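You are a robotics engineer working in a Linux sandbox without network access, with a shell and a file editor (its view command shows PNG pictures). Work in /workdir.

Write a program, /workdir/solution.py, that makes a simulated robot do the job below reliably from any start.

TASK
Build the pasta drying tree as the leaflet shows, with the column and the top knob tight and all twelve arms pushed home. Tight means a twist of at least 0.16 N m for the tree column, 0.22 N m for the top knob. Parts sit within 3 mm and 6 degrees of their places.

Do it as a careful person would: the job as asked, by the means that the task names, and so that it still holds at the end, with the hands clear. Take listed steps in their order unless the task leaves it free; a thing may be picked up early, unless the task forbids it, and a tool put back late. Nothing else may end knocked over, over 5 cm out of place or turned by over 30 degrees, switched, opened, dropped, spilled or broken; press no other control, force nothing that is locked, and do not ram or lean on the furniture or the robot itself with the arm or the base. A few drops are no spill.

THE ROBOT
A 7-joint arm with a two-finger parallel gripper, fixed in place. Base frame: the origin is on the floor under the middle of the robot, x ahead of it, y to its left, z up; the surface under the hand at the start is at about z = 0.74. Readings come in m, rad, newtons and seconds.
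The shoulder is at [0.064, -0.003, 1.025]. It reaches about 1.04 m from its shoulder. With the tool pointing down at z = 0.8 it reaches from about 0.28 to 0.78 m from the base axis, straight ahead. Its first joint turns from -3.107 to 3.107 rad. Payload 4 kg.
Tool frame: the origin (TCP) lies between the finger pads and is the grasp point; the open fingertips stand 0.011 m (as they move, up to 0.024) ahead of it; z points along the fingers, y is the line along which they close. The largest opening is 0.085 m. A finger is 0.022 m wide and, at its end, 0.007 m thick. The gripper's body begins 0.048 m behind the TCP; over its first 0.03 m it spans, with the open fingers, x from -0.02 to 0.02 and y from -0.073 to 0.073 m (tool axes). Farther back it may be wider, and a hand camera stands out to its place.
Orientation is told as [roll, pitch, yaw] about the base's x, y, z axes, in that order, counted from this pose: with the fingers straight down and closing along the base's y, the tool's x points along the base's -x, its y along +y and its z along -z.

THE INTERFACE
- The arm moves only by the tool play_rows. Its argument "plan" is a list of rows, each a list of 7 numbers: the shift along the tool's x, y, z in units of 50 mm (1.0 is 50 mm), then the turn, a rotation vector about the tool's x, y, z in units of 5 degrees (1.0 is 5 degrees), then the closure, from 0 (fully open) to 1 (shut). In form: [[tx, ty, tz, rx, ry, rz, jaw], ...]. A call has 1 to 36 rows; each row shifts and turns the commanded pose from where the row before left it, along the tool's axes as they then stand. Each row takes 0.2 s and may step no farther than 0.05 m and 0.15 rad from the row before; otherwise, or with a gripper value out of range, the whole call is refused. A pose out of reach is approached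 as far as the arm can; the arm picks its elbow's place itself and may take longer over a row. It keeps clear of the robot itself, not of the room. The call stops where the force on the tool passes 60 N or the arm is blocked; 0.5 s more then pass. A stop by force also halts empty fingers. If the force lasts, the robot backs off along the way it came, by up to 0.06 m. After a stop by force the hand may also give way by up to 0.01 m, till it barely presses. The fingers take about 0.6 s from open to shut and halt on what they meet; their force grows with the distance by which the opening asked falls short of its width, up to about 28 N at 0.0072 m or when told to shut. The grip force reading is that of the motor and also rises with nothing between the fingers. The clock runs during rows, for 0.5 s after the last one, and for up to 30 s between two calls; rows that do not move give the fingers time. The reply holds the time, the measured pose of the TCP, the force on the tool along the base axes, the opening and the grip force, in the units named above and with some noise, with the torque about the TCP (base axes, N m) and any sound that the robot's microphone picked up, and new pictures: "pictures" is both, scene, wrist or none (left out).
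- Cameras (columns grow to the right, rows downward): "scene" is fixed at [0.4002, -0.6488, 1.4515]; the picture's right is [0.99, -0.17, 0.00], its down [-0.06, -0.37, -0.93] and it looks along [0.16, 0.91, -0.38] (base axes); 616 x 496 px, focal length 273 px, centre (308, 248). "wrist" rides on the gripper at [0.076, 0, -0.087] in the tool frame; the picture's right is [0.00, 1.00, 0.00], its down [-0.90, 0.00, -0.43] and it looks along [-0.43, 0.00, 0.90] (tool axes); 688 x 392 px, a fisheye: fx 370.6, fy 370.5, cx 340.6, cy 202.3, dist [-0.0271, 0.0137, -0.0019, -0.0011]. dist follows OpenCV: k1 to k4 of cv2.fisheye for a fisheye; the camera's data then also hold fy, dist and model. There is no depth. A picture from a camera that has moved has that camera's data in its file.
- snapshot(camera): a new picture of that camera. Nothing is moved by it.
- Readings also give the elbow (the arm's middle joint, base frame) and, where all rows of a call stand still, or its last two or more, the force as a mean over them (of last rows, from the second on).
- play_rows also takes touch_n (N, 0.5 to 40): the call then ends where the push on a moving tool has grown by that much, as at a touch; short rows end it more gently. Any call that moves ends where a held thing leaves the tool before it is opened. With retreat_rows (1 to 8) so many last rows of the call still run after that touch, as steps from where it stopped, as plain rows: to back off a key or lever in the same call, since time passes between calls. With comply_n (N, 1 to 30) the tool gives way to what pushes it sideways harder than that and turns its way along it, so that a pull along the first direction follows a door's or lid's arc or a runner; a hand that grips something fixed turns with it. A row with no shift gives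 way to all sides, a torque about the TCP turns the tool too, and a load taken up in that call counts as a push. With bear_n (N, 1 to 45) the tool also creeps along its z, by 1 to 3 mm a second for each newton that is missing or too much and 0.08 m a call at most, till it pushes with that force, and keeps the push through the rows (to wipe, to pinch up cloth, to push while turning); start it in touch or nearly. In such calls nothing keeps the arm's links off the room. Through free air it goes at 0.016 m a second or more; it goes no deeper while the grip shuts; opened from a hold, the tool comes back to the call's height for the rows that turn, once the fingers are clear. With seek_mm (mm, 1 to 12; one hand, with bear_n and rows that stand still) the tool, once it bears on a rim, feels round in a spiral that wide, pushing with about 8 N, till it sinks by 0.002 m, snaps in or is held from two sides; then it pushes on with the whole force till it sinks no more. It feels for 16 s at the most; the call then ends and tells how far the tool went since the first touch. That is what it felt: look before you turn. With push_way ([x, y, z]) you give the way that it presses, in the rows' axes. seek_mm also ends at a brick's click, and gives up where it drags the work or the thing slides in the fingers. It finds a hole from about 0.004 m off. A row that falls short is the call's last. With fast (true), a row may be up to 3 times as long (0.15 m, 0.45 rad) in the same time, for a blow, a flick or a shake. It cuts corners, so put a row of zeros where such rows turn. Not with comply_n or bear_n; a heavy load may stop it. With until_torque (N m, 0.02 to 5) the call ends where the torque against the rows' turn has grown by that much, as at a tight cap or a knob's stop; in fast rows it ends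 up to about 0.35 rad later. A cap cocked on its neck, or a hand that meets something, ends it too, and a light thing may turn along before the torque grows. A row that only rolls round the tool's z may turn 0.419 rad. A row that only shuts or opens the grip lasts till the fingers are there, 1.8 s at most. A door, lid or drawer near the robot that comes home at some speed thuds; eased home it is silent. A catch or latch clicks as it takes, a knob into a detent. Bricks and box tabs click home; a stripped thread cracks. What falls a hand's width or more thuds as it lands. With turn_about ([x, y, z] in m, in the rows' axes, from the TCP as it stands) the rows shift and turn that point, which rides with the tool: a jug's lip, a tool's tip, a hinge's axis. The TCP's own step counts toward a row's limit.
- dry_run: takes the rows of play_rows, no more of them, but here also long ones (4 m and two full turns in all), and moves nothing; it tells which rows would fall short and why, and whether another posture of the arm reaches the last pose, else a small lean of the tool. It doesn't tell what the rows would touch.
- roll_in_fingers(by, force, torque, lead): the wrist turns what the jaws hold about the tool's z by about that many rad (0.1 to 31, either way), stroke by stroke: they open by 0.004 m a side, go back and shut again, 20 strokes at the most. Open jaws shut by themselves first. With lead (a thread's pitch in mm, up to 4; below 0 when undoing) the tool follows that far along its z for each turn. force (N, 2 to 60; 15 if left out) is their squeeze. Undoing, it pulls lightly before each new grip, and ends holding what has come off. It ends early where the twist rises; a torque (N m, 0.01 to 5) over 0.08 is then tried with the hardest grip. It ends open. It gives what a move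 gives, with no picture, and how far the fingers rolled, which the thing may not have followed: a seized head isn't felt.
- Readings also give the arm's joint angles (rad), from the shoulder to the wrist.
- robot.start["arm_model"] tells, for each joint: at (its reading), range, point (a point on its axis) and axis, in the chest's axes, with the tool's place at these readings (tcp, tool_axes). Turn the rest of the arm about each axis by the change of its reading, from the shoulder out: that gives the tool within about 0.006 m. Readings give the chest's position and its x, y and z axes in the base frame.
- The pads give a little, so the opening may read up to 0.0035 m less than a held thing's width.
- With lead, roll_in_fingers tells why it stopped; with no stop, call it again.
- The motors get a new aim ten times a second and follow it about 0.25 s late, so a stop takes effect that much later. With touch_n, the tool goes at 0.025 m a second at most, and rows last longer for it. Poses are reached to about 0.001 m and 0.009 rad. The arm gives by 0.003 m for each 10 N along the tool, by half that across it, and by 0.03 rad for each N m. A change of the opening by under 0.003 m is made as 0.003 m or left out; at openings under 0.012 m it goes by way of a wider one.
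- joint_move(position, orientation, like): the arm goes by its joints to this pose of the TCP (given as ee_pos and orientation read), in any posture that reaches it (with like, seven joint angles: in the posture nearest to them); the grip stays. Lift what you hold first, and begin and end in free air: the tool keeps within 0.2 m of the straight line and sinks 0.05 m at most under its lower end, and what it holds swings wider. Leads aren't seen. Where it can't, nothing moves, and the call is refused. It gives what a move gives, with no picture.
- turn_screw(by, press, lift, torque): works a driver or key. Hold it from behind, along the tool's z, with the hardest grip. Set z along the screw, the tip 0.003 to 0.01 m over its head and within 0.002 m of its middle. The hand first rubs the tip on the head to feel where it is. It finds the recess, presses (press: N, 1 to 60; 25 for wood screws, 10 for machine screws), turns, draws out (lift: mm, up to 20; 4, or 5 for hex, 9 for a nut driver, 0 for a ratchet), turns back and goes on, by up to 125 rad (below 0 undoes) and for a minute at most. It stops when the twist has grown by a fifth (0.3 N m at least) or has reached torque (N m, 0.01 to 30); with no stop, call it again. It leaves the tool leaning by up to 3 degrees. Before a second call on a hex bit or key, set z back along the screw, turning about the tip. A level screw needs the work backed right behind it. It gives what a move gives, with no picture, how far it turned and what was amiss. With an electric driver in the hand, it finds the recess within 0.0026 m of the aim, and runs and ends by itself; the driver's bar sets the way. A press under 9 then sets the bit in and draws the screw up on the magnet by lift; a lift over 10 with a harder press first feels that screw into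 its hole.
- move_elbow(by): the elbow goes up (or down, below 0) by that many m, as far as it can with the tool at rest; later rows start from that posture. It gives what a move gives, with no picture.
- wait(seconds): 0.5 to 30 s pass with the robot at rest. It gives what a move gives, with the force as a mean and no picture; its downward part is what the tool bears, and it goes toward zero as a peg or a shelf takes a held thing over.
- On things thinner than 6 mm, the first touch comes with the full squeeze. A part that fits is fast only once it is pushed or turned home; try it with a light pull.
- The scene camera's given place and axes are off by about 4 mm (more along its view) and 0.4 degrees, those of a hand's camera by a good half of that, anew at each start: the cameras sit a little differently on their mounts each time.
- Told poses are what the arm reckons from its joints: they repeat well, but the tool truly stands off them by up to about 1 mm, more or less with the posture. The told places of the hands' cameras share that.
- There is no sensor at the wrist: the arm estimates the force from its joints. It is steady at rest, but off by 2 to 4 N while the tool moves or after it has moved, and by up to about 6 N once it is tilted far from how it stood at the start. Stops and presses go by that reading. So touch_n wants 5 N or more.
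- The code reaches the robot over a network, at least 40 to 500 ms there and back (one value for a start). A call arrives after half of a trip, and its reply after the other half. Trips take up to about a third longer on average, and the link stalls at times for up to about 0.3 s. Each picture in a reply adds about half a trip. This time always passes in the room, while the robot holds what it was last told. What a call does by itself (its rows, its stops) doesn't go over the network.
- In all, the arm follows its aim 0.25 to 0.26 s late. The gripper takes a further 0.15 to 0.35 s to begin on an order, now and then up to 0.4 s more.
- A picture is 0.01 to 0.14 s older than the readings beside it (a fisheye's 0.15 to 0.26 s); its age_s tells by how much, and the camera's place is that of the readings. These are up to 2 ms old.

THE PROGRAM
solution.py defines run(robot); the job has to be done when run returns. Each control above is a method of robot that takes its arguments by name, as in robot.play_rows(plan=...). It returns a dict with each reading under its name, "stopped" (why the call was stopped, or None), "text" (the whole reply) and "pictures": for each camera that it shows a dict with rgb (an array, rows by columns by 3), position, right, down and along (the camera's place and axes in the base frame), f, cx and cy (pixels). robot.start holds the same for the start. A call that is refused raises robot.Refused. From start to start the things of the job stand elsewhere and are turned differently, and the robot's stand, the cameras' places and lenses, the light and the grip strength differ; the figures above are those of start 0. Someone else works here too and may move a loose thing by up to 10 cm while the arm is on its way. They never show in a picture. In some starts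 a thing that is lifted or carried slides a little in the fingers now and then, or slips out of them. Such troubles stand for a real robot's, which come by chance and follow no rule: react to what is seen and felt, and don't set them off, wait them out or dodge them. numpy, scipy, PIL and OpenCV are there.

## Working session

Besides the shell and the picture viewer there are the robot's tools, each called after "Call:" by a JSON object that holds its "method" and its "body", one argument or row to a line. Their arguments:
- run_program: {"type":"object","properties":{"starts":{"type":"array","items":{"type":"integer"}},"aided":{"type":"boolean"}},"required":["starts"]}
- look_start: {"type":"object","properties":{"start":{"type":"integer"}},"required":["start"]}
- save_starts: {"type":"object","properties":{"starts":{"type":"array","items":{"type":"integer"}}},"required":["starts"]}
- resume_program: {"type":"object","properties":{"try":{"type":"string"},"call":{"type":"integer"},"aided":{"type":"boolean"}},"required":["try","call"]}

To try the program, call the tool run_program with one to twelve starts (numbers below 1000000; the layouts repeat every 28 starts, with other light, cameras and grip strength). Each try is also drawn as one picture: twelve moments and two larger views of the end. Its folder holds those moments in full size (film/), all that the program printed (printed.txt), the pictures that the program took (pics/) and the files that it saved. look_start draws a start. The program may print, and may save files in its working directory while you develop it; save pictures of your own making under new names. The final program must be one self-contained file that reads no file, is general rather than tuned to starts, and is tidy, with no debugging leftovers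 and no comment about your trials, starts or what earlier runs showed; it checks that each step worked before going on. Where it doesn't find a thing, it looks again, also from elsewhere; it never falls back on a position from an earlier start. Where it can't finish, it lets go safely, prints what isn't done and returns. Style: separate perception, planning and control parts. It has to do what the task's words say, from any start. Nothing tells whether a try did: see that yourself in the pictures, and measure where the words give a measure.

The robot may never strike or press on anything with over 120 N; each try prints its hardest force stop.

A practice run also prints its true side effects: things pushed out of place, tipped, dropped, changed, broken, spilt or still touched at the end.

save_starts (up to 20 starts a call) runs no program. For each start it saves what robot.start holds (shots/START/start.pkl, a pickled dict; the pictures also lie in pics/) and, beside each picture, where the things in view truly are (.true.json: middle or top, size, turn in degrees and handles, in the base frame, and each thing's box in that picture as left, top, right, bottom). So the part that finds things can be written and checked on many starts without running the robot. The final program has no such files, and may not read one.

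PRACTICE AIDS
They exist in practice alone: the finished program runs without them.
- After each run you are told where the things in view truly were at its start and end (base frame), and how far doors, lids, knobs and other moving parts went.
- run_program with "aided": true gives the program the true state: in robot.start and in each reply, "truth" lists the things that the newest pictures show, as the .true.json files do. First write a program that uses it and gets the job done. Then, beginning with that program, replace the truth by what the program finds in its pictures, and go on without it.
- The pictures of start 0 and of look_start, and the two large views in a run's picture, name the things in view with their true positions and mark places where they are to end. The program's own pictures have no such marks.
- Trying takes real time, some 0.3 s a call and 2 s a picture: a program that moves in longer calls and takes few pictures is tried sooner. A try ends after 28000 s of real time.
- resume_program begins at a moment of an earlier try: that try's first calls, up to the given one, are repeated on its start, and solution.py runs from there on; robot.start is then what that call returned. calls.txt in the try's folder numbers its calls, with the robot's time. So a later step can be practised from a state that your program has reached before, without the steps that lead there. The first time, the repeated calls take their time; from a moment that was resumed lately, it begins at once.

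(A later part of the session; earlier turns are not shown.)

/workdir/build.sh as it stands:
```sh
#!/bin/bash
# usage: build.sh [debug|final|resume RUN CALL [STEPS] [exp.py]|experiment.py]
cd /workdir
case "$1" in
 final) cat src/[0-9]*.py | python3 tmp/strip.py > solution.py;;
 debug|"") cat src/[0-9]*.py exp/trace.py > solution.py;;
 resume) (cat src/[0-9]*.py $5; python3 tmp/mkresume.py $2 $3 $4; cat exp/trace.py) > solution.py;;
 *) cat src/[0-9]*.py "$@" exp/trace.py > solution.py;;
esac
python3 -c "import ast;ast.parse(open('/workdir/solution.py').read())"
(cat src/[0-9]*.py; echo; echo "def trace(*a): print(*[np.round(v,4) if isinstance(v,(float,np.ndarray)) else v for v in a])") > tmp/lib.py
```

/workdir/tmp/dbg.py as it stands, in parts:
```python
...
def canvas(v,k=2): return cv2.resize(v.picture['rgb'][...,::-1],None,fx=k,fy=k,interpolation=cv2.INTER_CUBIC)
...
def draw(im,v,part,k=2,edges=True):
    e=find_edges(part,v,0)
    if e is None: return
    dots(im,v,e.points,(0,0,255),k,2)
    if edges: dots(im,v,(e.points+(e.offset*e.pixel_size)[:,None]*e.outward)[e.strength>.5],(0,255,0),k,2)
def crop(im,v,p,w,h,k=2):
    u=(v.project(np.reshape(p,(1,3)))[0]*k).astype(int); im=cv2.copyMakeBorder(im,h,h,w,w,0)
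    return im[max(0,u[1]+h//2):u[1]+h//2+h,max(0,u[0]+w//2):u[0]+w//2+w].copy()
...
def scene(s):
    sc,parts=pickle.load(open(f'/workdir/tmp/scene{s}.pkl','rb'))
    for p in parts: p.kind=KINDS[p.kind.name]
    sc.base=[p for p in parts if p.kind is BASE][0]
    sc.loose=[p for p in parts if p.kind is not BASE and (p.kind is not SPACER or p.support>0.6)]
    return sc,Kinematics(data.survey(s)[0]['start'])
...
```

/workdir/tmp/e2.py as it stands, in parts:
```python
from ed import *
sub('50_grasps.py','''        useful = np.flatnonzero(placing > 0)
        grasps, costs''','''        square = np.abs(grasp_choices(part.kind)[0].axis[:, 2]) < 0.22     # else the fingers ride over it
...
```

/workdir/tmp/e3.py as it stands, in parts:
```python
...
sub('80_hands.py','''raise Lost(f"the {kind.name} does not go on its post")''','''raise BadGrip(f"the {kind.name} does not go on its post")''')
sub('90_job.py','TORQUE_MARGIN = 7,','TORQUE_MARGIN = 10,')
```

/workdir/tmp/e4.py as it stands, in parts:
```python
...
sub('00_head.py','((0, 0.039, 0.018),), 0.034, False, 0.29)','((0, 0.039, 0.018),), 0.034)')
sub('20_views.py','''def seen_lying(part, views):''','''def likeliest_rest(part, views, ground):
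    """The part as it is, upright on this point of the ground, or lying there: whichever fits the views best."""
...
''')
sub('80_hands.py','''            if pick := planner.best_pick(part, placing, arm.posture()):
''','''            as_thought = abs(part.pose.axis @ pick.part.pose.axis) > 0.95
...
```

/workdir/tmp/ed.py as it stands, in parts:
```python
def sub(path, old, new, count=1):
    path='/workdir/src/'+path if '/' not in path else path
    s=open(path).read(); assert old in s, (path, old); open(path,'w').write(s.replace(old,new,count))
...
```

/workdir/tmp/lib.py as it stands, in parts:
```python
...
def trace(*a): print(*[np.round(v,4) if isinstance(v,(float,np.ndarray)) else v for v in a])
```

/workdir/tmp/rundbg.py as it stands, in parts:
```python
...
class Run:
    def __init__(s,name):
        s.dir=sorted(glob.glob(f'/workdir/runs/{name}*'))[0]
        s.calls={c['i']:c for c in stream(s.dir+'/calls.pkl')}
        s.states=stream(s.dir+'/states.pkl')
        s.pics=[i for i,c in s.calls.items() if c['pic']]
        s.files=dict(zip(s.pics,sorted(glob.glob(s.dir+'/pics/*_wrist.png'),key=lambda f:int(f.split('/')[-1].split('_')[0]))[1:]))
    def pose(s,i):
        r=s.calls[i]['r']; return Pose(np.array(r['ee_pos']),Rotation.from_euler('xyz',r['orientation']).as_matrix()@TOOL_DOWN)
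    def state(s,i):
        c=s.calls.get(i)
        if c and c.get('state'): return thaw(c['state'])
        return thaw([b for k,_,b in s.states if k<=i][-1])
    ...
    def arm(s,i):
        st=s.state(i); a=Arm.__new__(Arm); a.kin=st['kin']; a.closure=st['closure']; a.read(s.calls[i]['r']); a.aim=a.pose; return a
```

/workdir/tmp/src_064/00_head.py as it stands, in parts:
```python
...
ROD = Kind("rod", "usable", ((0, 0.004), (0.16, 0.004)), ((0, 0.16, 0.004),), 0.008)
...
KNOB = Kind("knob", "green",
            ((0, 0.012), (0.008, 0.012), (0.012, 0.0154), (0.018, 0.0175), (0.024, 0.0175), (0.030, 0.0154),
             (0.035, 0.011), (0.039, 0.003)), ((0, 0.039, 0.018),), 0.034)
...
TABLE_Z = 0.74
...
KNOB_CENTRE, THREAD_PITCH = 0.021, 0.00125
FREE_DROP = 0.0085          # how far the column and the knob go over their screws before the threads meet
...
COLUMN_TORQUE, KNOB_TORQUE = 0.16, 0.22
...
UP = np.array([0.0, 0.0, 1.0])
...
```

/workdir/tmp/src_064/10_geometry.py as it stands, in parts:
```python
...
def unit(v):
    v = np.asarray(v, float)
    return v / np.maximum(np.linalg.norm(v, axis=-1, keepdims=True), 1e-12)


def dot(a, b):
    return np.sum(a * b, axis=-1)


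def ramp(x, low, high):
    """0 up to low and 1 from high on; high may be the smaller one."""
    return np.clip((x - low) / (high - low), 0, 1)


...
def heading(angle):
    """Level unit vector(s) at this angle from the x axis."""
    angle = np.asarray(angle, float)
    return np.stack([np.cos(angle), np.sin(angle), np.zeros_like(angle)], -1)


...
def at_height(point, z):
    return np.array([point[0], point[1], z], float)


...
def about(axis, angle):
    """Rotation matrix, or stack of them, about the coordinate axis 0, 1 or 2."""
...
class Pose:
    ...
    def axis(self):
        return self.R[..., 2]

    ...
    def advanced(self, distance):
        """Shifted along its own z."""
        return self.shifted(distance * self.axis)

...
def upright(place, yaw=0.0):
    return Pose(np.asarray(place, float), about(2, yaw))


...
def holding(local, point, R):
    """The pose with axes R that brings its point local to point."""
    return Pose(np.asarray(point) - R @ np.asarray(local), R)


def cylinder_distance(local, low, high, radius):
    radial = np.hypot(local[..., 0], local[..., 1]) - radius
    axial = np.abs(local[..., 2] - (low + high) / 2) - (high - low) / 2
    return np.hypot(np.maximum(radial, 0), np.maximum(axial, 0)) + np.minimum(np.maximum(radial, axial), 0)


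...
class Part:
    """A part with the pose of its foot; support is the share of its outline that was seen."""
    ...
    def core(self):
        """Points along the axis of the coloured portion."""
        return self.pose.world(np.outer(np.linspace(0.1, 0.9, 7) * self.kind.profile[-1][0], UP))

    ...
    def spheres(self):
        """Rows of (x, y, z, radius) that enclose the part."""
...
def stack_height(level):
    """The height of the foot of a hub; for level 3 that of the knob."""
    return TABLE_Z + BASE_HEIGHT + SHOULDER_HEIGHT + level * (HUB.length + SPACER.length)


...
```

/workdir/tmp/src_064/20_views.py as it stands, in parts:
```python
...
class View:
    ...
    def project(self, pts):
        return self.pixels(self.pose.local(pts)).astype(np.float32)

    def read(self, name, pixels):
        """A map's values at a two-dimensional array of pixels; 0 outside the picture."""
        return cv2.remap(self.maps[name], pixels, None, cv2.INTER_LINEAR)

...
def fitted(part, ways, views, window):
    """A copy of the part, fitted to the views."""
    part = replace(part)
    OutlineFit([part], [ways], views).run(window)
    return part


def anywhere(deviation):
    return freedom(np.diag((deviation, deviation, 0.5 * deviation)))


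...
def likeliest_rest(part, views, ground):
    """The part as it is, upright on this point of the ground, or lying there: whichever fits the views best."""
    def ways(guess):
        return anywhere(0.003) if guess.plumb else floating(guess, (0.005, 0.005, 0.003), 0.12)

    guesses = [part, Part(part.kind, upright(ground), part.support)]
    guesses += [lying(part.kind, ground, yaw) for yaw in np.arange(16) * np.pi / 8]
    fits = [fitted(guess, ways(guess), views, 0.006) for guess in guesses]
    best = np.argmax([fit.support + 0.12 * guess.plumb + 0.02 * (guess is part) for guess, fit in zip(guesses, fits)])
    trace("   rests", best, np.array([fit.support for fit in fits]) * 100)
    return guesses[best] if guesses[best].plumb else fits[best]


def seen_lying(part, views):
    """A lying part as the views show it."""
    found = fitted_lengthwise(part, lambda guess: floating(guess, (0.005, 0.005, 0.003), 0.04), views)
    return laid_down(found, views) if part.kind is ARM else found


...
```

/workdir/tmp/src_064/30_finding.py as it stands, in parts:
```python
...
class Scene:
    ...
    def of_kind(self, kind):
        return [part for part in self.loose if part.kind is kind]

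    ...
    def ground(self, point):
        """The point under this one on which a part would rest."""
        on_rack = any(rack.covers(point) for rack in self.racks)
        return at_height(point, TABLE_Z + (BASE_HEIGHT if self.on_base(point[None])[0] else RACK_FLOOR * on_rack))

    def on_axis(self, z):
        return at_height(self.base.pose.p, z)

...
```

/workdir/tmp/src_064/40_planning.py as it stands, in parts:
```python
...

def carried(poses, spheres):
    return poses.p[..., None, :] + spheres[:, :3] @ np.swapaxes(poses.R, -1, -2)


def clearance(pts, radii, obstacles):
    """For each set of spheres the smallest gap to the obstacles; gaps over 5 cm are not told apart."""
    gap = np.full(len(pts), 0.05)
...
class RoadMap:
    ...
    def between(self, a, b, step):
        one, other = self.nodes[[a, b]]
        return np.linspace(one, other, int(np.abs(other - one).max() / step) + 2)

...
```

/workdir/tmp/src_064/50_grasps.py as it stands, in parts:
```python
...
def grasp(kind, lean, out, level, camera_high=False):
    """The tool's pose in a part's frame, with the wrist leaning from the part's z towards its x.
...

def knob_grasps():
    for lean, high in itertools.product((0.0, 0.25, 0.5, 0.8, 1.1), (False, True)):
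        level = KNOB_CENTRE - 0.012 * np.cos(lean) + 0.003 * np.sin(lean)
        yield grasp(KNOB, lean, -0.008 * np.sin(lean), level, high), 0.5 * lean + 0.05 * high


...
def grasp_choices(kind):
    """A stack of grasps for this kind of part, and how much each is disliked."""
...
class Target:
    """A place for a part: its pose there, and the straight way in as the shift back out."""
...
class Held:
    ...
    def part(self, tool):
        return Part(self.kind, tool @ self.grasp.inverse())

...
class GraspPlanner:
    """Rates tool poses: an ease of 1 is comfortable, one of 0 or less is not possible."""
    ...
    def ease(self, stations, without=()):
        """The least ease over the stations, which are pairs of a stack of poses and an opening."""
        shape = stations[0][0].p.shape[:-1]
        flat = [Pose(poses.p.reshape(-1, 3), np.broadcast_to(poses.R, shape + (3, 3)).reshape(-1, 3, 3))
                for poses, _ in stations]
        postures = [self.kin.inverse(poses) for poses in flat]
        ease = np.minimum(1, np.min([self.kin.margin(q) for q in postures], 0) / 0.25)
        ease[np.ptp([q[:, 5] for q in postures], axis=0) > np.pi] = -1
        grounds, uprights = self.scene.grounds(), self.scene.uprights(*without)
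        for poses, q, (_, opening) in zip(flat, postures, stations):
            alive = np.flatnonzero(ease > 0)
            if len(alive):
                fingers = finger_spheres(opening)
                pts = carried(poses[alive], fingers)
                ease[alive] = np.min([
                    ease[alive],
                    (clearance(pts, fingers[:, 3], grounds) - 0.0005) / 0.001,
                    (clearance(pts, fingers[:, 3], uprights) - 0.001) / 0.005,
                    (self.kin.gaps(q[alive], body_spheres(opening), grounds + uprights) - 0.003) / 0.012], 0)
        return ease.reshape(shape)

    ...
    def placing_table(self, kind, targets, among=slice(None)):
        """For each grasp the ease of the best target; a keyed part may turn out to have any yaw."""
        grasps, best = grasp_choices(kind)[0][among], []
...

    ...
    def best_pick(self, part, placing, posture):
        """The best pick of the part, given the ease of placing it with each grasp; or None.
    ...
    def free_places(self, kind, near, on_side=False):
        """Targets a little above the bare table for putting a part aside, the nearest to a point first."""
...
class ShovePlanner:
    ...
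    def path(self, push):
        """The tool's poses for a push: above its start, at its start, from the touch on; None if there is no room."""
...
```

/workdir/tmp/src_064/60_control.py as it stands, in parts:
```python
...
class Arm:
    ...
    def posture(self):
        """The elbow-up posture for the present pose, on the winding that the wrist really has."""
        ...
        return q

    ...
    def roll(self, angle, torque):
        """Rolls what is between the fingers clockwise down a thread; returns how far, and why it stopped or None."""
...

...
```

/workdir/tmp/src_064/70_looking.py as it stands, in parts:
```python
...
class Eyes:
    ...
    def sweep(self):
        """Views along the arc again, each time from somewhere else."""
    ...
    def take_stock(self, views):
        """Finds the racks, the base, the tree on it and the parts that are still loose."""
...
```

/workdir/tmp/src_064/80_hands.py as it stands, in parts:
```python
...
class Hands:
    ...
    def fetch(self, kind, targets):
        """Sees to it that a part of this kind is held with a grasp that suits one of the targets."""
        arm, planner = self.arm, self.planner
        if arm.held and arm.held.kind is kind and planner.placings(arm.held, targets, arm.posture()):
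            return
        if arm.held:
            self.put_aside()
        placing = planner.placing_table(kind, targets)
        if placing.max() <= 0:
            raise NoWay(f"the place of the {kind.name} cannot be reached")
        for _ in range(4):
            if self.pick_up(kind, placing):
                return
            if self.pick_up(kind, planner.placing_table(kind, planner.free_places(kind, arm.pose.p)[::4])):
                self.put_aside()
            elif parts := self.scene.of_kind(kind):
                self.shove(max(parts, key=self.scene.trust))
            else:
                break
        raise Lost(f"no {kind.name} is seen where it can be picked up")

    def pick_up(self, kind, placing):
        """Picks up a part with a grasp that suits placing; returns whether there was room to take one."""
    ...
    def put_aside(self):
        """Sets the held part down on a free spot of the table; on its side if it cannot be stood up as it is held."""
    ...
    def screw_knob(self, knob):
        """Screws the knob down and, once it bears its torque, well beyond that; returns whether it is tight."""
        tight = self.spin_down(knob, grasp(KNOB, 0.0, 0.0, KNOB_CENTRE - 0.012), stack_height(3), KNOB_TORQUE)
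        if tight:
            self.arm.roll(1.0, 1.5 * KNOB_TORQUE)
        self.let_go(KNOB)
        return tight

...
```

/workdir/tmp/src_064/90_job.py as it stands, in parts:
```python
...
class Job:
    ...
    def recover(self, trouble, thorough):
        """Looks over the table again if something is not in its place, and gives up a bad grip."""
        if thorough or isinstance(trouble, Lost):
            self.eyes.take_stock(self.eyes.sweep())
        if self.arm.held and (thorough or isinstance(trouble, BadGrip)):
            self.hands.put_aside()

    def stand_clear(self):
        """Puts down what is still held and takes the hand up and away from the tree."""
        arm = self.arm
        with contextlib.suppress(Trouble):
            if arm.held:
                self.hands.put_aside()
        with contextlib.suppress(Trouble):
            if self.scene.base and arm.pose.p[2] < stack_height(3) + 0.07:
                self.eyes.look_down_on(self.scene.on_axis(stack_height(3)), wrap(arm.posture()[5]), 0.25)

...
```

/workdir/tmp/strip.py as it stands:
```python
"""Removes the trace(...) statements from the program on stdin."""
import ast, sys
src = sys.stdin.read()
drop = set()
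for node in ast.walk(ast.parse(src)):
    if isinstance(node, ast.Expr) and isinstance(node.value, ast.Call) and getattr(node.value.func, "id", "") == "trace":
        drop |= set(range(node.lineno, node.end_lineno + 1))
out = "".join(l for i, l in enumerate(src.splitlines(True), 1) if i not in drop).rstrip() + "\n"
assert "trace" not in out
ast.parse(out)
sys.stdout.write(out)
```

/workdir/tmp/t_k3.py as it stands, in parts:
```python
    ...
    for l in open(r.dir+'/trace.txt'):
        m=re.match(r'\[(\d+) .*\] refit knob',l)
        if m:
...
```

```bash
cd /workdir/tmp; cat > t_up2.py <<'EOF'
from rundbg import *
import os,re
def bore_contrast(knob, views):
    yaws, tilts = np.radians(np.mgrid[0:360:5, 75:181:5]).reshape(2, -1)
    poses = holding(KNOB_CENTRE * UP, knob.pose.advanced(KNOB_CENTRE).p, about(2, yaws) @ about(1, tilts))
    ring, contrast = heading(np.arange(8) * np.pi / 4), 0.0
    for view in views:
        mouth, rim = (view.project(carried(poses, radius * ring)) for radius in (0.0015, 0.0075))
        shown = (dot(poses.axis, unit(poses.p - view.pose.p)) > 0.3) & (view.read("green", rim).min(1) > 0.5)
        contrast += shown * np.maximum(1 - view.read("light", mouth).max(1) / (view.read("light", rim).min(1) + 1), 0)
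    b=np.argmax(contrast)
    return contrast[b], poses[b].axis
ims=[]
for d in sorted(os.listdir('/workdir/runs')):
    f=f'/workdir/runs/{d}/trace.txt'
    if d<'047' or not os.path.exists(f): continue
    calls=[int(l[1:].split()[0]) for l in open(f) if 'refit knob' in l]
    if not calls: continue
    try:
        r=Run(d)
        for c in calls:
            st=r.state(c); ks=st['scene'].of_kind(KNOB)
            k=min(ks,key=lambda k:np.linalg.norm(k.middle-r.pose(c).p))
            ps=[i for i in r.pics if i<=c][-(1 if k.plumb else 2):]
            vs=[r.view(i) for i in ps]
            g=likeliest_rest(k,vs,st['scene'].ground(k.core().mean(0)))
            g2=fitted(g,anywhere(0.003),vs,0.006)
            print(d,c,len(vs),g.pose.axis.round(2),round(g2.support,2),*bore_contrast(g2,vs),*bore_contrast(g,vs))
    except Exception as e: print(d,'ERR',repr(e)[:80])
EOF
python3 t_up2.py 2>&1 | grep -v rests
```

```text
047_start14 188 1 [0. 0. 1.] 0.91 0.0 [0.9659 0.     0.2588] 0.0 [0.9659 0.     0.2588]
047_start15 247 1 [0. 0. 1.] 0.95 0.0 [0.9659 0.     0.2588] 0.0 [0.9659 0.     0.2588]
048_start17 174 1 [0. 0. 1.] 0.97 0.0 [0.9659 0.     0.2588] 0.0 [0.9659 0.     0.2588]
051_start16 166 1 [0. 0. 1.] 0.92 0.0 [0.9659 0.     0.2588] 0.0 [0.9659 0.     0.2588]
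051_start17 387 1 [0. 0. 1.] 0.91 0.0 [0.9659 0.     0.2588] 0.0 [0.9659 0.     0.2588]
053_start18 178 1 [0. 0. 1.] 0.98 0.0 [0.9659 0.     0.2588] 0.0 [0.9659 0.     0.2588]
053_start19 242 1 [0. 0. 1.] 0.95 0.0 [0.9659 0.     0.2588] 0.0 [0.9659 0.     0.2588]
053_start19 270 1 [0. 0. 1.] 0.95 0.0 [0.9659 0.     0.2588] 0.0 [0.9659 0.     0.2588]
054_start20 233 1 [0. 0. 1.] 0.94 0.0 [0.9659 0.     0.2588] 0.0 [0.9659 0.     0.2588]
054_start21 194 1 [0. 0. 1.] 0.99 0.0 [0.9659 0.     0.2588] 0.0 [0.9659 0.     0.2588]
054_start21 225 1 [0. 0. 1.] 0.97 0.0 [0.9659 0.     0.2588] 0.0 [0.9659 0.     0.2588]
055_start22 194 1 [0. 0. 1.] 0.93 0.0 [0.9659 0.     0.2588] 0.0 [0.9659 0.     0.2588]
055_start23 281 1 [0. 0. 1.] 0.94 0.0 [0.9659 0.     0.2588] 0.0 [0.9659 0.     0.2588]
056_start24 238 1 [0. 0. 1.] 0.95 0.0 [0.9659 0.     0.2588] 0.0 [0.9659 0.     0.2588]
056_start25 184 1 [0. 0. 1.] 0.95 0.0 [0.9659 0.     0.2588] 0.0 [0.9659 0.     0.2588]
056_start25 214 2 [0.45 0.89 0.04] 0.97 0.0 [0.9659 0.     0.2588] 0.0 [0.9659 0.     0.2588]
057_start25 215 2 [0. 0. 1.] 0.01 0.0 [0.9659 0.     0.2588] 0.0 [0.9659 0.     0.2588]
058_start26 204 1 [0. 0. 1.] 0.9 0.0 [0.9659 0.     0.2588] 0.0 [0.9659 0.     0.2588]
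058_start27 247 1 [0. 0. 1.] 0.98 0.0 [0.9659 0.     0.2588] 0.0 [0.9659 0.     0.2588]
059_start26 257 1 [0. 0. 1.] 0.94 0.0 [0.9659 0.     0.2588] 0.0 [0.9659 0.     0.2588]
059_start28 183 1 [0. 0. 1.] 0.95 0.0 [0.9659 0.     0.2588] 0.0 [0.9659 0.     0.2588]
060_start29 195 1 [0. 0. 1.] 0.89 0.0 [0.9659 0.     0.2588] 0.0 [0.9659 0.     0.2588]
060_start30 185 1 [0. 0. 1.] 0.83 0.0 [0.9659 0.     0.2588] 0.0 [0.9659 0.     0.2588]
060_start32 246 1 [0. 0. 1.] 0.96 0.0 [0.9659 0.     0.2588] 0.0 [0.9659 0.     0.2588]
060_start34 176 1 [0. 0. 1.] 0.96 0.0 [0.9659 0.     0.2588] 0.0 [0.9659 0.     0.2588]
064_start19 216 1 [0. 0. 1.] 0.93 0.0 [0.9659 0.     0.2588] 0.0 [0.9659 0.     0.2588]
064_start19 245 1 [0. 0. 1.] 0.81 0.6633306 [-0.2988 -0.2988 -0.9063] 0.6673074 [-0.3237 -0.2717 -0.9063]
064_start19 323 2 [ 0.44  0.89 -0.09] 0.99 0.0 [0.9659 0.     0.2588] 0.0 [0.9659 0.     0.2588]
064_start20 217 1 [0. 0. 1.] 0.96 0.0 [0.9659 0.     0.2588] 0.0 [0.9659 0.     0.2588]
064_start24 183 1 [0. 0. 1.] 0.96 0.0 [0.9659 0.     0.2588] 0.0 [0.9659 0.     0.2588]
064_start34 298 1 [0. 0. 1.] 0.98 0.0 [0.9659 0.     0.2588] 0.0 [0.9659 0.     0.2588]
```

```bash
cd /workdir/tmp; cat > e_65.py <<'EOF'
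from ed import *
sub('80_hands.py','self.arm.roll(1.0, 1.5 * KNOB_TORQUE)','self.arm.roll(1.0, 1.8 * KNOB_TORQUE)')
sub('20_views.py','''    return guesses[best] if guesses[best].plumb else fits[best]
''','''    rest = guesses[best] if guesses[best].plumb else fits[best]
    return turned_to_bore(rest, views) if part.kind is KNOB else rest


def turned_to_bore(knob, views):
    """The knob turned about its ball, on which it can rest, if the views show the dark mouth of its bore elsewhere."""
    yaws, tilts = np.radians(np.mgrid[0:360:5, 75:181:5]).reshape(2, -1)
    poses = holding(KNOB_CENTRE * UP, knob.pose.advanced(KNOB_CENTRE).p, about(2, yaws) @ about(1, tilts))
    ring, darkness = heading(np.arange(8) * np.pi / 4), 0.0
    for view in views:
        mouth, rim = (view.project(carried(poses, radius * ring)) for radius in (0.0015, 0.0075))
        shown = (dot(poses.axis, unit(poses.p - view.pose.p)) > 0.3) & (view.read("green", rim).min(1) > 0.5)
        darkness += shown * ramp(view.read("light", mouth).max(1) / (view.read("light", rim).min(1) + 1), 1, 0)
    pose = poses[np.argmax(darkness)]
    trace("   bore", darkness.max(), pose.axis * 100)
    return replace(knob, pose=pose) if darkness.max() > 0.35 and pose.axis @ knob.pose.axis < 0.95 else knob
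''')
sub('40_planning.py','''def carried(poses, spheres):
    return poses.p[..., None, :] + spheres[:, :3] @ np.swapaxes(poses.R, -1, -2)


''','')
sub('10_geometry.py','''def cylinder_distance(''','''def carried(poses, spheres):
    """Where a stack of poses takes these points or spheres."""
    return poses.p[..., None, :] + spheres[:, :3] @ np.swapaxes(poses.R, -1, -2)


def cylinder_distance(''')
sub('50_grasps.py','''def knob_grasps():
    for lean, high in itertools.product((0.0, 0.25, 0.5, 0.8, 1.1), (False, True)):''','''def knob_grasps():
    """Grasps of the knob's ball; the ones from the neck's side serve to turn over a knob that rests on its ball."""
    for lean, high in itertools.product((0.0, 0.25, 0.5, 0.8, 1.1, 2.2, 2.45), (False, True)):''')
sub('50_grasps.py','''        ease[np.ptp([q[:, 5] for q in postures], axis=0) > np.pi] = -1
''','''        ease[(np.ptp([q[:, 5] for q in postures], axis=0) > np.pi) | (flat[0].axis[:, 2] > 0)] = -1
''')
sub('80_hands.py','''            if self.pick_up(kind, planner.placing_table(kind, planner.free_places(kind, arm.pose.p)[::4])):
                self.put_aside()
            elif parts := self.scene.of_kind(kind):
''','''            parts = self.scene.of_kind(kind)
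            upturned = kind is KNOB and any(part.pose.axis[2] < -0.3 for part in parts)
            if self.pick_up(kind, planner.placing_table(kind, planner.free_places(kind, arm.pose.p, upturned)[::4])):
                self.put_aside()
            elif parts := self.scene.of_kind(kind):
''')
between('90_job.py','        """Looks over the table again if something','    def stand_clear','''        """Gives up a bad grip, and looks over the table again if something is not in its place."""
        if self.arm.held and isinstance(trouble, BadGrip):
            self.hands.put_aside()
        if thorough or isinstance(trouble, Lost):
            self.eyes.take_stock(self.eyes.sweep())
        if self.arm.held and thorough:
            self.hands.put_aside()

''')
EOF
python3 e_65.py; cd ..; ./build.sh; cd tmp; cat > t_up3.py <<'EOF'
from rundbg import *
import time
r=Run('064_start19'); st=r.state(245); sc=st['scene']; pl=GraspPlanner(st['kin'],sc)
k=sc.of_kind(KNOB)[0]; vs=[r.view(245)]
g=likeliest_rest(k,vs,sc.ground(k.core().mean(0))); b=seen_lying(g,vs)
print(g.pose.axis,g.pose.advanced(KNOB_CENTRE).p,b.support,b.pose.axis,b.pose.advanced(KNOB_CENTRE).p)
im=canvas(vs[0],4); draw(im,vs[0],b,4); cv2.imwrite('o.png',crop(im,vs[0],b.middle,500,500,4))
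sc.loose[sc.loose.index(k)]=b
gr,co=grasp_choices(KNOB); print(np.arccos(-gr.axis[:,2]))
rest=stack_height(0)+ROD.length-FREE_DROP
t=Target(upright(sc.on_axis(rest)),0.035*UP)
pt=pl.placing_table(KNOB,[t]); print(pt)
post=r.arm(245).posture()
for side in (False,True):
    t0=time.time(); p=pl.placing_table(KNOB,pl.free_places(KNOB,r.pose(245).p,side)[::4]); print(side,p,time.time()-t0)
c=b.pose.advanced(KNOB_CENTRE).p
for dip in (0,10,17,20,30,45,65,90):
    row=[]
    for yaw in np.arange(8)*np.pi/4:
        q=Part(KNOB,holding(KNOB_CENTRE*UP,at_height(c,TABLE_Z+0.0175),about(2,yaw)@about(1,np.radians(90+dip))),1)
        sc.loose[0]=q
        a=pl.best_pick(q,pt,post); e=pl.best_pick(q,p,post)
        row.append(('D%.1f'%a.score if a else '-')+'/'+('S%.1f,%.1f'%(e.score,np.arccos(-e.grasp.axis[2])) if e else '-'))
    print(dip,row)
EOF
python3 t_up3.py
```

```text
   rests 0 [80.8612 80.8612 58.7041 59.9243 53.0189 62.5728 62.3463 60.6233 55.2884 58.9858 60.461  61.2396 72.4496 74.5212 89.9118 89.7524 68.5063 60.5755]
   bore 0.6673074 [-32.3744 -27.1654 -90.6308]
[-0.3237 -0.2717 -0.9063] [ 0.2496 -0.4242  0.761 ] 0.9540047403486053 [-0.2666 -0.2537 -0.9298] [ 0.25   -0.4239  0.7588]
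[0.   0.   0.25 0.25 0.5  0.5  0.8  0.8  1.1  1.1  2.2  2.2  2.45 2.45]
[ 1.  1.  1.  1.  1.  1.  1.  1.  1.  1. -1. -1. -1. -1.]
False [ 1.      1.      1.      1.      1.      1.      1.      1.     -0.0744  1.     -1.     -1.     -1.     -1.    ] 0.33318138122558594
True [-0.032  -1.     -0.0824 -2.2171  1.     -0.199   1.      1.      1.      1.      1.      1.      0.3033  1.    ] 0.3062443733215332
0 ['D1.2/S1.2,0.8', 'D1.2/S1.2,0.8', 'D0.2/S0.3,2.2', 'D0.1/S0.2,2.2', 'D1.1/S1.1,0.8', 'D1.2/S1.2,0.8', 'D1.0/S1.0,1.1', 'D1.0/S1.0,1.1']
10 ['D1.0/S1.0,1.1', 'D1.1/S1.1,0.8', 'D0.6/S0.6,1.1', 'D0.4/S0.5,2.2', 'D1.1/S1.1,0.8', 'D1.2/S1.2,0.8', 'D-0.2/S-0.2,1.1', 'D0.5/S0.5,1.1']
17 ['D1.0/S1.0,1.1', 'D1.0/S1.0,1.1', 'D0.2/S0.5,2.2', 'D-0.1/S0.5,2.2', 'D1.0/S1.0,1.1', 'D1.0/S1.0,1.1', '-/S-0.6,2.2', '-/S-0.7,2.5']
20 ['D1.0/S1.0,1.1', 'D1.0/S1.0,1.1', 'D0.1/S0.5,2.2', 'D-0.2/S0.5,2.2', 'D1.0/S1.0,1.1', 'D1.0/S1.0,1.1', '-/S-0.5,2.2', '-/S-0.6,2.2']
30 ['D0.8/S0.8,1.1', 'D1.0/S1.0,1.1', '-/S0.5,2.2', '-/S0.5,2.2', 'D0.9/S0.9,1.1', 'D0.8/S0.8,1.1', '-/S0.4,2.2', '-/S0.3,2.2']
45 ['-/S0.5,2.2', '-/S0.3,2.5', '-/S0.2,2.5', '-/S0.2,2.5', '-/S0.3,2.5', '-/S0.5,2.2', '-/S0.4,2.2', '-/S0.4,2.2']
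65 ['-/S0.5,2.2', '-/S0.5,2.2', '-/S-0.6,2.5', '-/S-0.6,2.5', '-/S0.5,2.2', '-/S0.5,2.2', '-/S0.4,2.2', '-/S0.4,2.2']
90 ['-/S-0.9,2.5', '-/S-0.9,2.5', '-/S-0.9,2.5', '-/S-0.9,2.5', '-/S-0.9,2.5', '-/S-0.9,2.5', '-/S-0.9,2.5', '-/S-0.9,2.5']
```

```bash
cd /workdir/tmp; python3 - <<'EOF'
from ed import *
sub('80_hands.py','''            parts = self.scene.of_kind(kind)
            upturned = kind is KNOB and any(part.pose.axis[2] < -0.3 for part in parts)
''','''            upturned = kind is KNOB and any(knob.pose.axis[2] < -0.3 for knob in self.scene.of_kind(KNOB))
''')
EOF
cd ..; ./build.sh resume 064_start19 220 2
```

```text
resume at 220 the knob has left the fingers
```

Call:
{"method": "resume_program", "body": {
  "try": "064_start19",
  "call": 220,
  "aided": true
}}

```text
start 19: the program ran to its end; ended at 1034 s after 75 calls; force stops 0; side effects: none; picture: runs/065_start19/film.png
truly, at the start (base frame, m): marble base middle [0.382, -0.006, 0.759], turned -55.0 degrees; arm hub middle [0.313, 0.41, 0.754], turned 155.0 degrees; tree spacer middle [0.312, -0.181, 0.75], turned -76.0 degrees; drying arm middle [0.507, 0.385, 0.762], turned 2.0 degrees; drying arm middle [0.533, 0.305, 0.764], turned 172.0 degrees; drying arm middle [0.462, 0.439, 0.746], turned 179.0 degrees; drying arm middle [0.511, 0.255, 0.762], turned 2.0 degrees; arm hub middle [0.354, 0.282, 0.754], turned -145.0 degrees; tree spacer middle [0.407, -0.354, 0.75], turned -89.0 degrees; drying arm middle [0.513, 0.214, 0.762], turned 2.0 degrees; drying arm middle [0.543, 0.084, 0.749], turned -74.0 degrees; drying arm middle [0.58, -0.08, 0.746], turned 53.0 degrees; drying arm middle [0.375, -0.526, 0.746], turned 21.0 degrees; arm hub middle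 [0.336, 0.177, 0.754], turned 23.0 degrees; tree spacer middle [0.318, -0.3, 0.75], turned 126.0 degrees; drying arm middle [0.515, -0.324, 0.762], turned 0.0 degrees
truly, at the end (base frame, m): marble base middle [0.382, -0.006, 0.759], turned -55.0 degrees; arm hub middle [0.382, -0.005, 0.994], turned 82.0 degrees; drying arm middle [0.507, 0.385, 0.762], turned 2.0 degrees; drying arm middle [0.533, 0.305, 0.764], turned 172.0 degrees; drying arm middle [0.462, 0.439, 0.746], turned 179.0 degrees; drying arm middle [0.511, 0.255, 0.762], turned 2.0 degrees; arm hub middle [0.382, -0.005, 0.946], turned 142.0 degrees; tree spacer middle [0.382, -0.005, 1.018], turned -51.0 degrees; drying arm middle [0.513, 0.214, 0.762], turned 2.0 degrees; drying arm middle [0.543, 0.084, 0.749], turned -74.0 degrees; drying arm middle [0.58, -0.08, 0.746], turned 53.0 degrees; drying arm middle [0.375, -0.526, 0.746], turned 21.0 degrees; arm hub middle [0.382, -0.005, 0.898], turned 21.0 degrees; drying arm middle [0.515, -0.324, 0.762], turned 0.0 degrees; drying arm middle [0.537, -0.19, 0.746], turned 164.0 degrees; drying arm middle [0.515, -0.409, 0.762], turned 0.0 degrees
Trouble while setting the knob on the rod: no knob is seen where it can be picked up.
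The tree is built.
```

```bash
cd /workdir; cut -c1-230 runs/065_start19/trace.txt | grep -v -E "yaw|sighted tree"
```

```text
[220 0s c0] STEP setting the knob on the rod
[220 0s c0] TROUBLE no knob is seen where it can be picked up
[242 704s c2] tree [ 0.3355 -0.3553  0.    ] [ 0.3816 -0.005   0.74  ]
[242 704s c2] stock k0.90 a0.98 a0.98 a0.98 a0.97 a0.97 a0.97 a0.94 a0.92 a0.90 a0.89 a0.88 a0.78
[242 704s c2] pick knob 1.60 lean 0.00 [-0.   0.  32.4]
[245 726s c19]    rests 0 [84.4 84.4 57.9 58.9 45.2 60.3 60.2 53.5 55.1 60.2 60.  60.1 64.7 78.  87.4 83.5 68.4 61.7]
[245 726s c19]    bore 0.65 [-34.6 -24.2 -90.6]
[245 726s c19] refit knob 0.97 [0.4783 0.0316 1.1346] [ 0.2502 -0.4238  0.7606]
[245 726s c19] pick knob 0.46 lean 2.20 [12.4  0.  16.7]
[249 734s c20]    rests 0 [95.4 78.6 56.9 42.8 54.  53.4 45.9 56.9 54.5 54.7 58.6 64.9 73.8 74.1 71.6 65.3 59.9 55.6]
[249 734s c20]    bore 1.34 [-27.2 -32.4 -90.6]
[249 734s c20] refit knob 0.95 [ 0.6  0.5 -1.8] [ 0.2508 -0.4233  0.7589]
[249 734s c20]    anew 0.27 56.00 lean 2.45 [ 9.8  0.  14.1]
[262 766s c21] pick knob 1.00 lean 1.10 [13.7  0.  28.8]
[267 780s c22]    rests 0 [98.8 73.6 98.8 98.5 68.3 64.7 43.  55.7 57.5 54.  55.  54.  47.8 30.8 25.7 25.8 72.8 96.8]
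[267 780s c22]    bore 0.00 [96.6  0.  25.9]
[267 780s c22] refit knob 0.99 [ 4.  10.1 -0.9] [0.3257 0.4819 0.7566]
[267 780s c22]    anew 1.05 56.00 lean 1.10 [13.7  0.  28.8]
[273 793s c23] held knob 0.75 0.85 foot [-0.3  0.4 -0.2] tip 0.07 32.80
[273 793s c23]    sighted rod 0.72 [0.4 0.6 0.1]
[275 796s c23] peck [0. 0. 0.] -8.33 [-1.3  1.5  5. ]
[275 796s c23] rest 0.17 [-1.3  1.5  5. ]
[279 801s c23]    sighted knob 0.95 [ 0.3  2.  -0.2]
[279 801s c23] STEP screwing the knob tight
[283 860s c23] rolled 12.00 0.22 12.01 None [ 0.3819 -0.0055  1.0658]
[284 919s c23] rolled 12.00 0.22 12.01 None [ 0.382  -0.0053  1.0626]
[285 978s c23] rolled 12.00 0.22 12.01 None [ 0.3817 -0.0049  1.0584]
[286 1006s c23]    ! roll_in_fingers stopped: the twist at the wrist rose to the torque asked for
[286 1006s c23] rolled 9.68 0.22 3.04 the twist at the wrist rose to the torque asked for [ 0.382  -0.0051  1.0573]
[287 1018s c23]    ! roll_in_fingers stopped: the twist at the wrist rose to the torque asked for
[287 1018s c23] rolled 1.00 0.40 0.02 the twist at the wrist rose to the torque asked for [ 0.3827 -0.005   1.0575]
[293 1029s c24] tree [-0.5033  0.1302  0.    ] [ 0.3815 -0.0047  0.74  ]
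```

```bash
cd /workdir; for d in runs/064_*; do echo $d; grep -E "rolled .* 0\.(22|33) |undo|\] do " $d/trace.txt | grep -v '!' | sed -e 's/the twist at the wrist rose to the torque asked for/MET/' | cut -c1-110 | awk '{printf "%s; ", $0} END {print ""}' | sed -e 's/\[[0-9]* [0-9]*s c[0-9]*\] //g'; done; cd tmp; python3 - <<'EOF'
from rundbg import *
r=Run('065_start19')
for i in (285,286,287): print(r.calls[i]['k'], r.calls[i]['r']['text'])
EOF
```

```text
runs/064_start19
rolled 12.00 0.22 12.01 None [ 0.382  -0.0057  1.0666]; rolled 12.00 0.22 12.01 None [ 0.382  -0.006   1.0651]; rolled 12.00 0.22 12.01 None [ 0.3824 -0.0054  1.0631]; rolled 9.68 0.22 2.55 MET [ 0.3826 -0.0055  1.0623]; rolled 1.00 0.33 0.35 MET [ 0.3825 -0.0053  1.0624]; undo 0.16 rolled -0.04 strokes 2 MET; undo 0.18 rolled -0.02 strokes 2 MET; undo 0.20 rolled -0.04 strokes 2 MET; undo 0.22 rolled -0.04 strokes 2 MET; undo 0.24 rolled -0.80 strokes 2 None; do 0.22 rolled 0.72 strokes 2 MET; do 0.24 rolled 0.04 strokes 2 MET; do 0.26 rolled 0.04 strokes 2 MET; do 0.28 rolled 0.04 strokes 2 MET; do 0.30 rolled 0.02 strokes 2 MET; do 0.32 rolled 0.02 strokes 2 MET; do 0.34 rolled 0.40 strokes 2 MET; do 0.36 rolled 0.51 strokes 2 MET; do 0.40 rolled 2.01 strokes 3 None; 
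runs/064_start20
rolled 12.00 0.22 12.01 None [ 0.4365 -0.0081  1.0674]; rolled 12.00 0.22 12.01 None [ 0.4363 -0.0083  1.0658]; rolled 12.00 0.22 12.01 None [ 0.4362 -0.0092  1.0642]; rolled 9.68 0.22 2.15 MET [ 0.4355 -0.0084  1.0638]; rolled 1.00 0.33 0.02 MET [ 0.4357 -0.0082  1.0638]; undo 0.16 rolled -0.02 strokes 2 MET; undo 0.18 rolled -0.02 strokes 2 MET; undo 0.20 rolled 0.00 strokes 2 MET; undo 0.22 rolled -0.02 strokes 2 MET; undo 0.24 rolled -0.02 strokes 2 MET; undo 0.26 rolled -0.80 strokes 2 None; do 0.22 rolled 0.72 strokes 2 MET; do 0.24 rolled 0.04 strokes 2 MET; do 0.26 rolled 0.04 strokes 2 MET; do 0.28 rolled 0.02 strokes 2 MET; do 0.30 rolled 0.02 strokes 2 MET; do 0.32 rolled 0.02 strokes 2 MET; do 0.34 rolled 0.02 strokes 2 MET; do 0.36 rolled 0.02 strokes 2 MET; do 0.40 rolled 0.02 strokes 2 MET; do 0.45 rolled 0.02 strokes 2 MET; do 0.50 rolled 0.02 strokes 2 MET; do 0.55 rolled 0.02 strokes 2 MET; do 0.60 rolled 0.37 strokes 2 MET; 
runs/064_start24
rolled 12.00 0.22 12.01 None [ 0.4357 -0.0397  1.0666]; rolled 12.00 0.22 12.01 None [ 0.4357 -0.0389  1.0649]; rolled 12.00 0.22 12.01 None [ 0.436  -0.0389  1.0619]; rolled 9.68 0.22 2.15 MET [ 0.4362 -0.0391  1.0615]; rolled 1.00 0.33 0.02 MET [ 0.4361 -0.0391  1.0615]; undo 0.16 rolled -0.02 strokes 2 MET; undo 0.18 rolled -0.02 strokes 2 MET; undo 0.20 rolled -0.02 strokes 2 MET; undo 0.22 rolled -0.80 strokes 1 None; do 0.22 rolled 0.73 strokes 2 MET; do 0.24 rolled 0.04 strokes 2 MET; do 0.26 rolled 0.02 strokes 2 MET; do 0.28 rolled 0.04 strokes 2 MET; do 0.30 rolled 0.02 strokes 2 MET; do 0.32 rolled 1.03 strokes 2 MET; do 0.34 rolled 1.06 strokes 2 MET; do 0.36 rolled 2.01 strokes 2 None; 
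runs/064_start34
rolled 12.00 0.22 12.01 None [0.4547 0.0705 1.0664]; rolled 12.00 0.22 12.01 None [0.4549 0.0707 1.0644]; rolled 12.00 0.22 12.01 None [0.4542 0.0706 1.0637]; rolled 9.68 0.22 1.81 MET [0.4542 0.0704 1.0633]; rolled 1.00 0.33 0.02 MET [0.454  0.0705 1.0633]; undo 0.16 rolled -0.04 strokes 2 MET; undo 0.18 rolled -0.04 strokes 2 MET; undo 0.20 rolled -0.02 strokes 2 MET; undo 0.22 rolled -0.04 strokes 2 MET; undo 0.24 rolled -0.80 strokes 2 None; do 0.22 rolled 0.93 strokes 2 MET; do 0.24 rolled 0.02 strokes 2 MET; do 0.26 rolled 0.04 strokes 2 MET; do 0.28 rolled 0.02 strokes 2 MET; do 0.30 rolled 0.51 strokes 2 MET; do 0.32 rolled 2.01 strokes 2 None; 
{'by': 12.0, 'force': 20, 'torque': 0.22, 'lead': 1.25} time: 978.0
ee_pos: [0.3817, -0.0049, 1.0584]
orientation: [0.012, 0.028, 2.477]
force: [0.0, -0.1, 1.1]
mean force: [0.02, -0.13, 0.8]
ft_torque: [-0.35, 0.0, 0.05]
width: 0.0504
grip_force: 0.1
joint angles: [0.044, 0.03, 0.038, 1.791, 0.028, 1.307, -0.677]
elbow: [0.073, -0.005, 1.445]
chest position: [-0.0, -0.0002, 1.0249]
chest axes: [[1.0, 0.0, 0.0], [0.0, 1.0, 0.0], [0.0, 0.0, 1.0]]
fingers rolled: 12.008
strokes: 5
{'by': np.float64(9.675111843077836), 'force': 20, 'torque': 0.22, 'lead': 1.25} time: 1005.6
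ee_pos: [0.382, -0.0051, 1.0573]
orientation: [0.033, 0.009, -2.871]
force: [1.4, 0.2, 1.6]
mean force: [1.47, 0.13, 1.53]
ft_torque: [-0.23, 0.25, -0.06]
width: 0.0499
grip_force: 0.1
joint angles: [0.014, 0.03, 0.005, 1.794, 0.031, 1.3, 0.253]
elbow: [0.072, -0.0046, 1.4449]
chest position: [-0.0, -0.0002, 1.0249]
chest axes: [[1.0, 0.0, 0.0], [0.0, 1.0, 0.0], [0.0, 0.0, 1.0]]
fingers rolled: 3.037
strokes: 4
stopped: the twist at the wrist rose to the torque asked for
{'by': 1.0, 'force': 20, 'torque': 0.396, 'lead': 1.25} time: 1018.2
ee_pos: [0.3827, -0.005, 1.0575]
orientation: [0.024, 0.012, -3.096]
force: [-0.3, 0.6, 1.9]
mean force: [-0.15, 0.2, 1.89]
ft_torque: [-0.37, -0.14, 0.2]
width: 0.0489
grip_force: 0.2
joint angles: [0.014, 0.033, 0.012, 1.791, 0.024, 1.306, 0.037]
elbow: [0.0739, -0.005, 1.445]
chest position: [-0.0, -0.0002, 1.0249]
chest axes: [[1.0, 0.0, 0.0], [0.0, 1.0, 0.0], [0.0, 0.0, 1.0]]
fingers rolled: 0.017
strokes: 2
stopped: the twist at the wrist rose to the torque asked for
```

```bash
cd /workdir; ./build.sh final && python3 tmp/lint.py; ./build.sh; cp -r src tmp/src_066
```

```text
2858 lines
```

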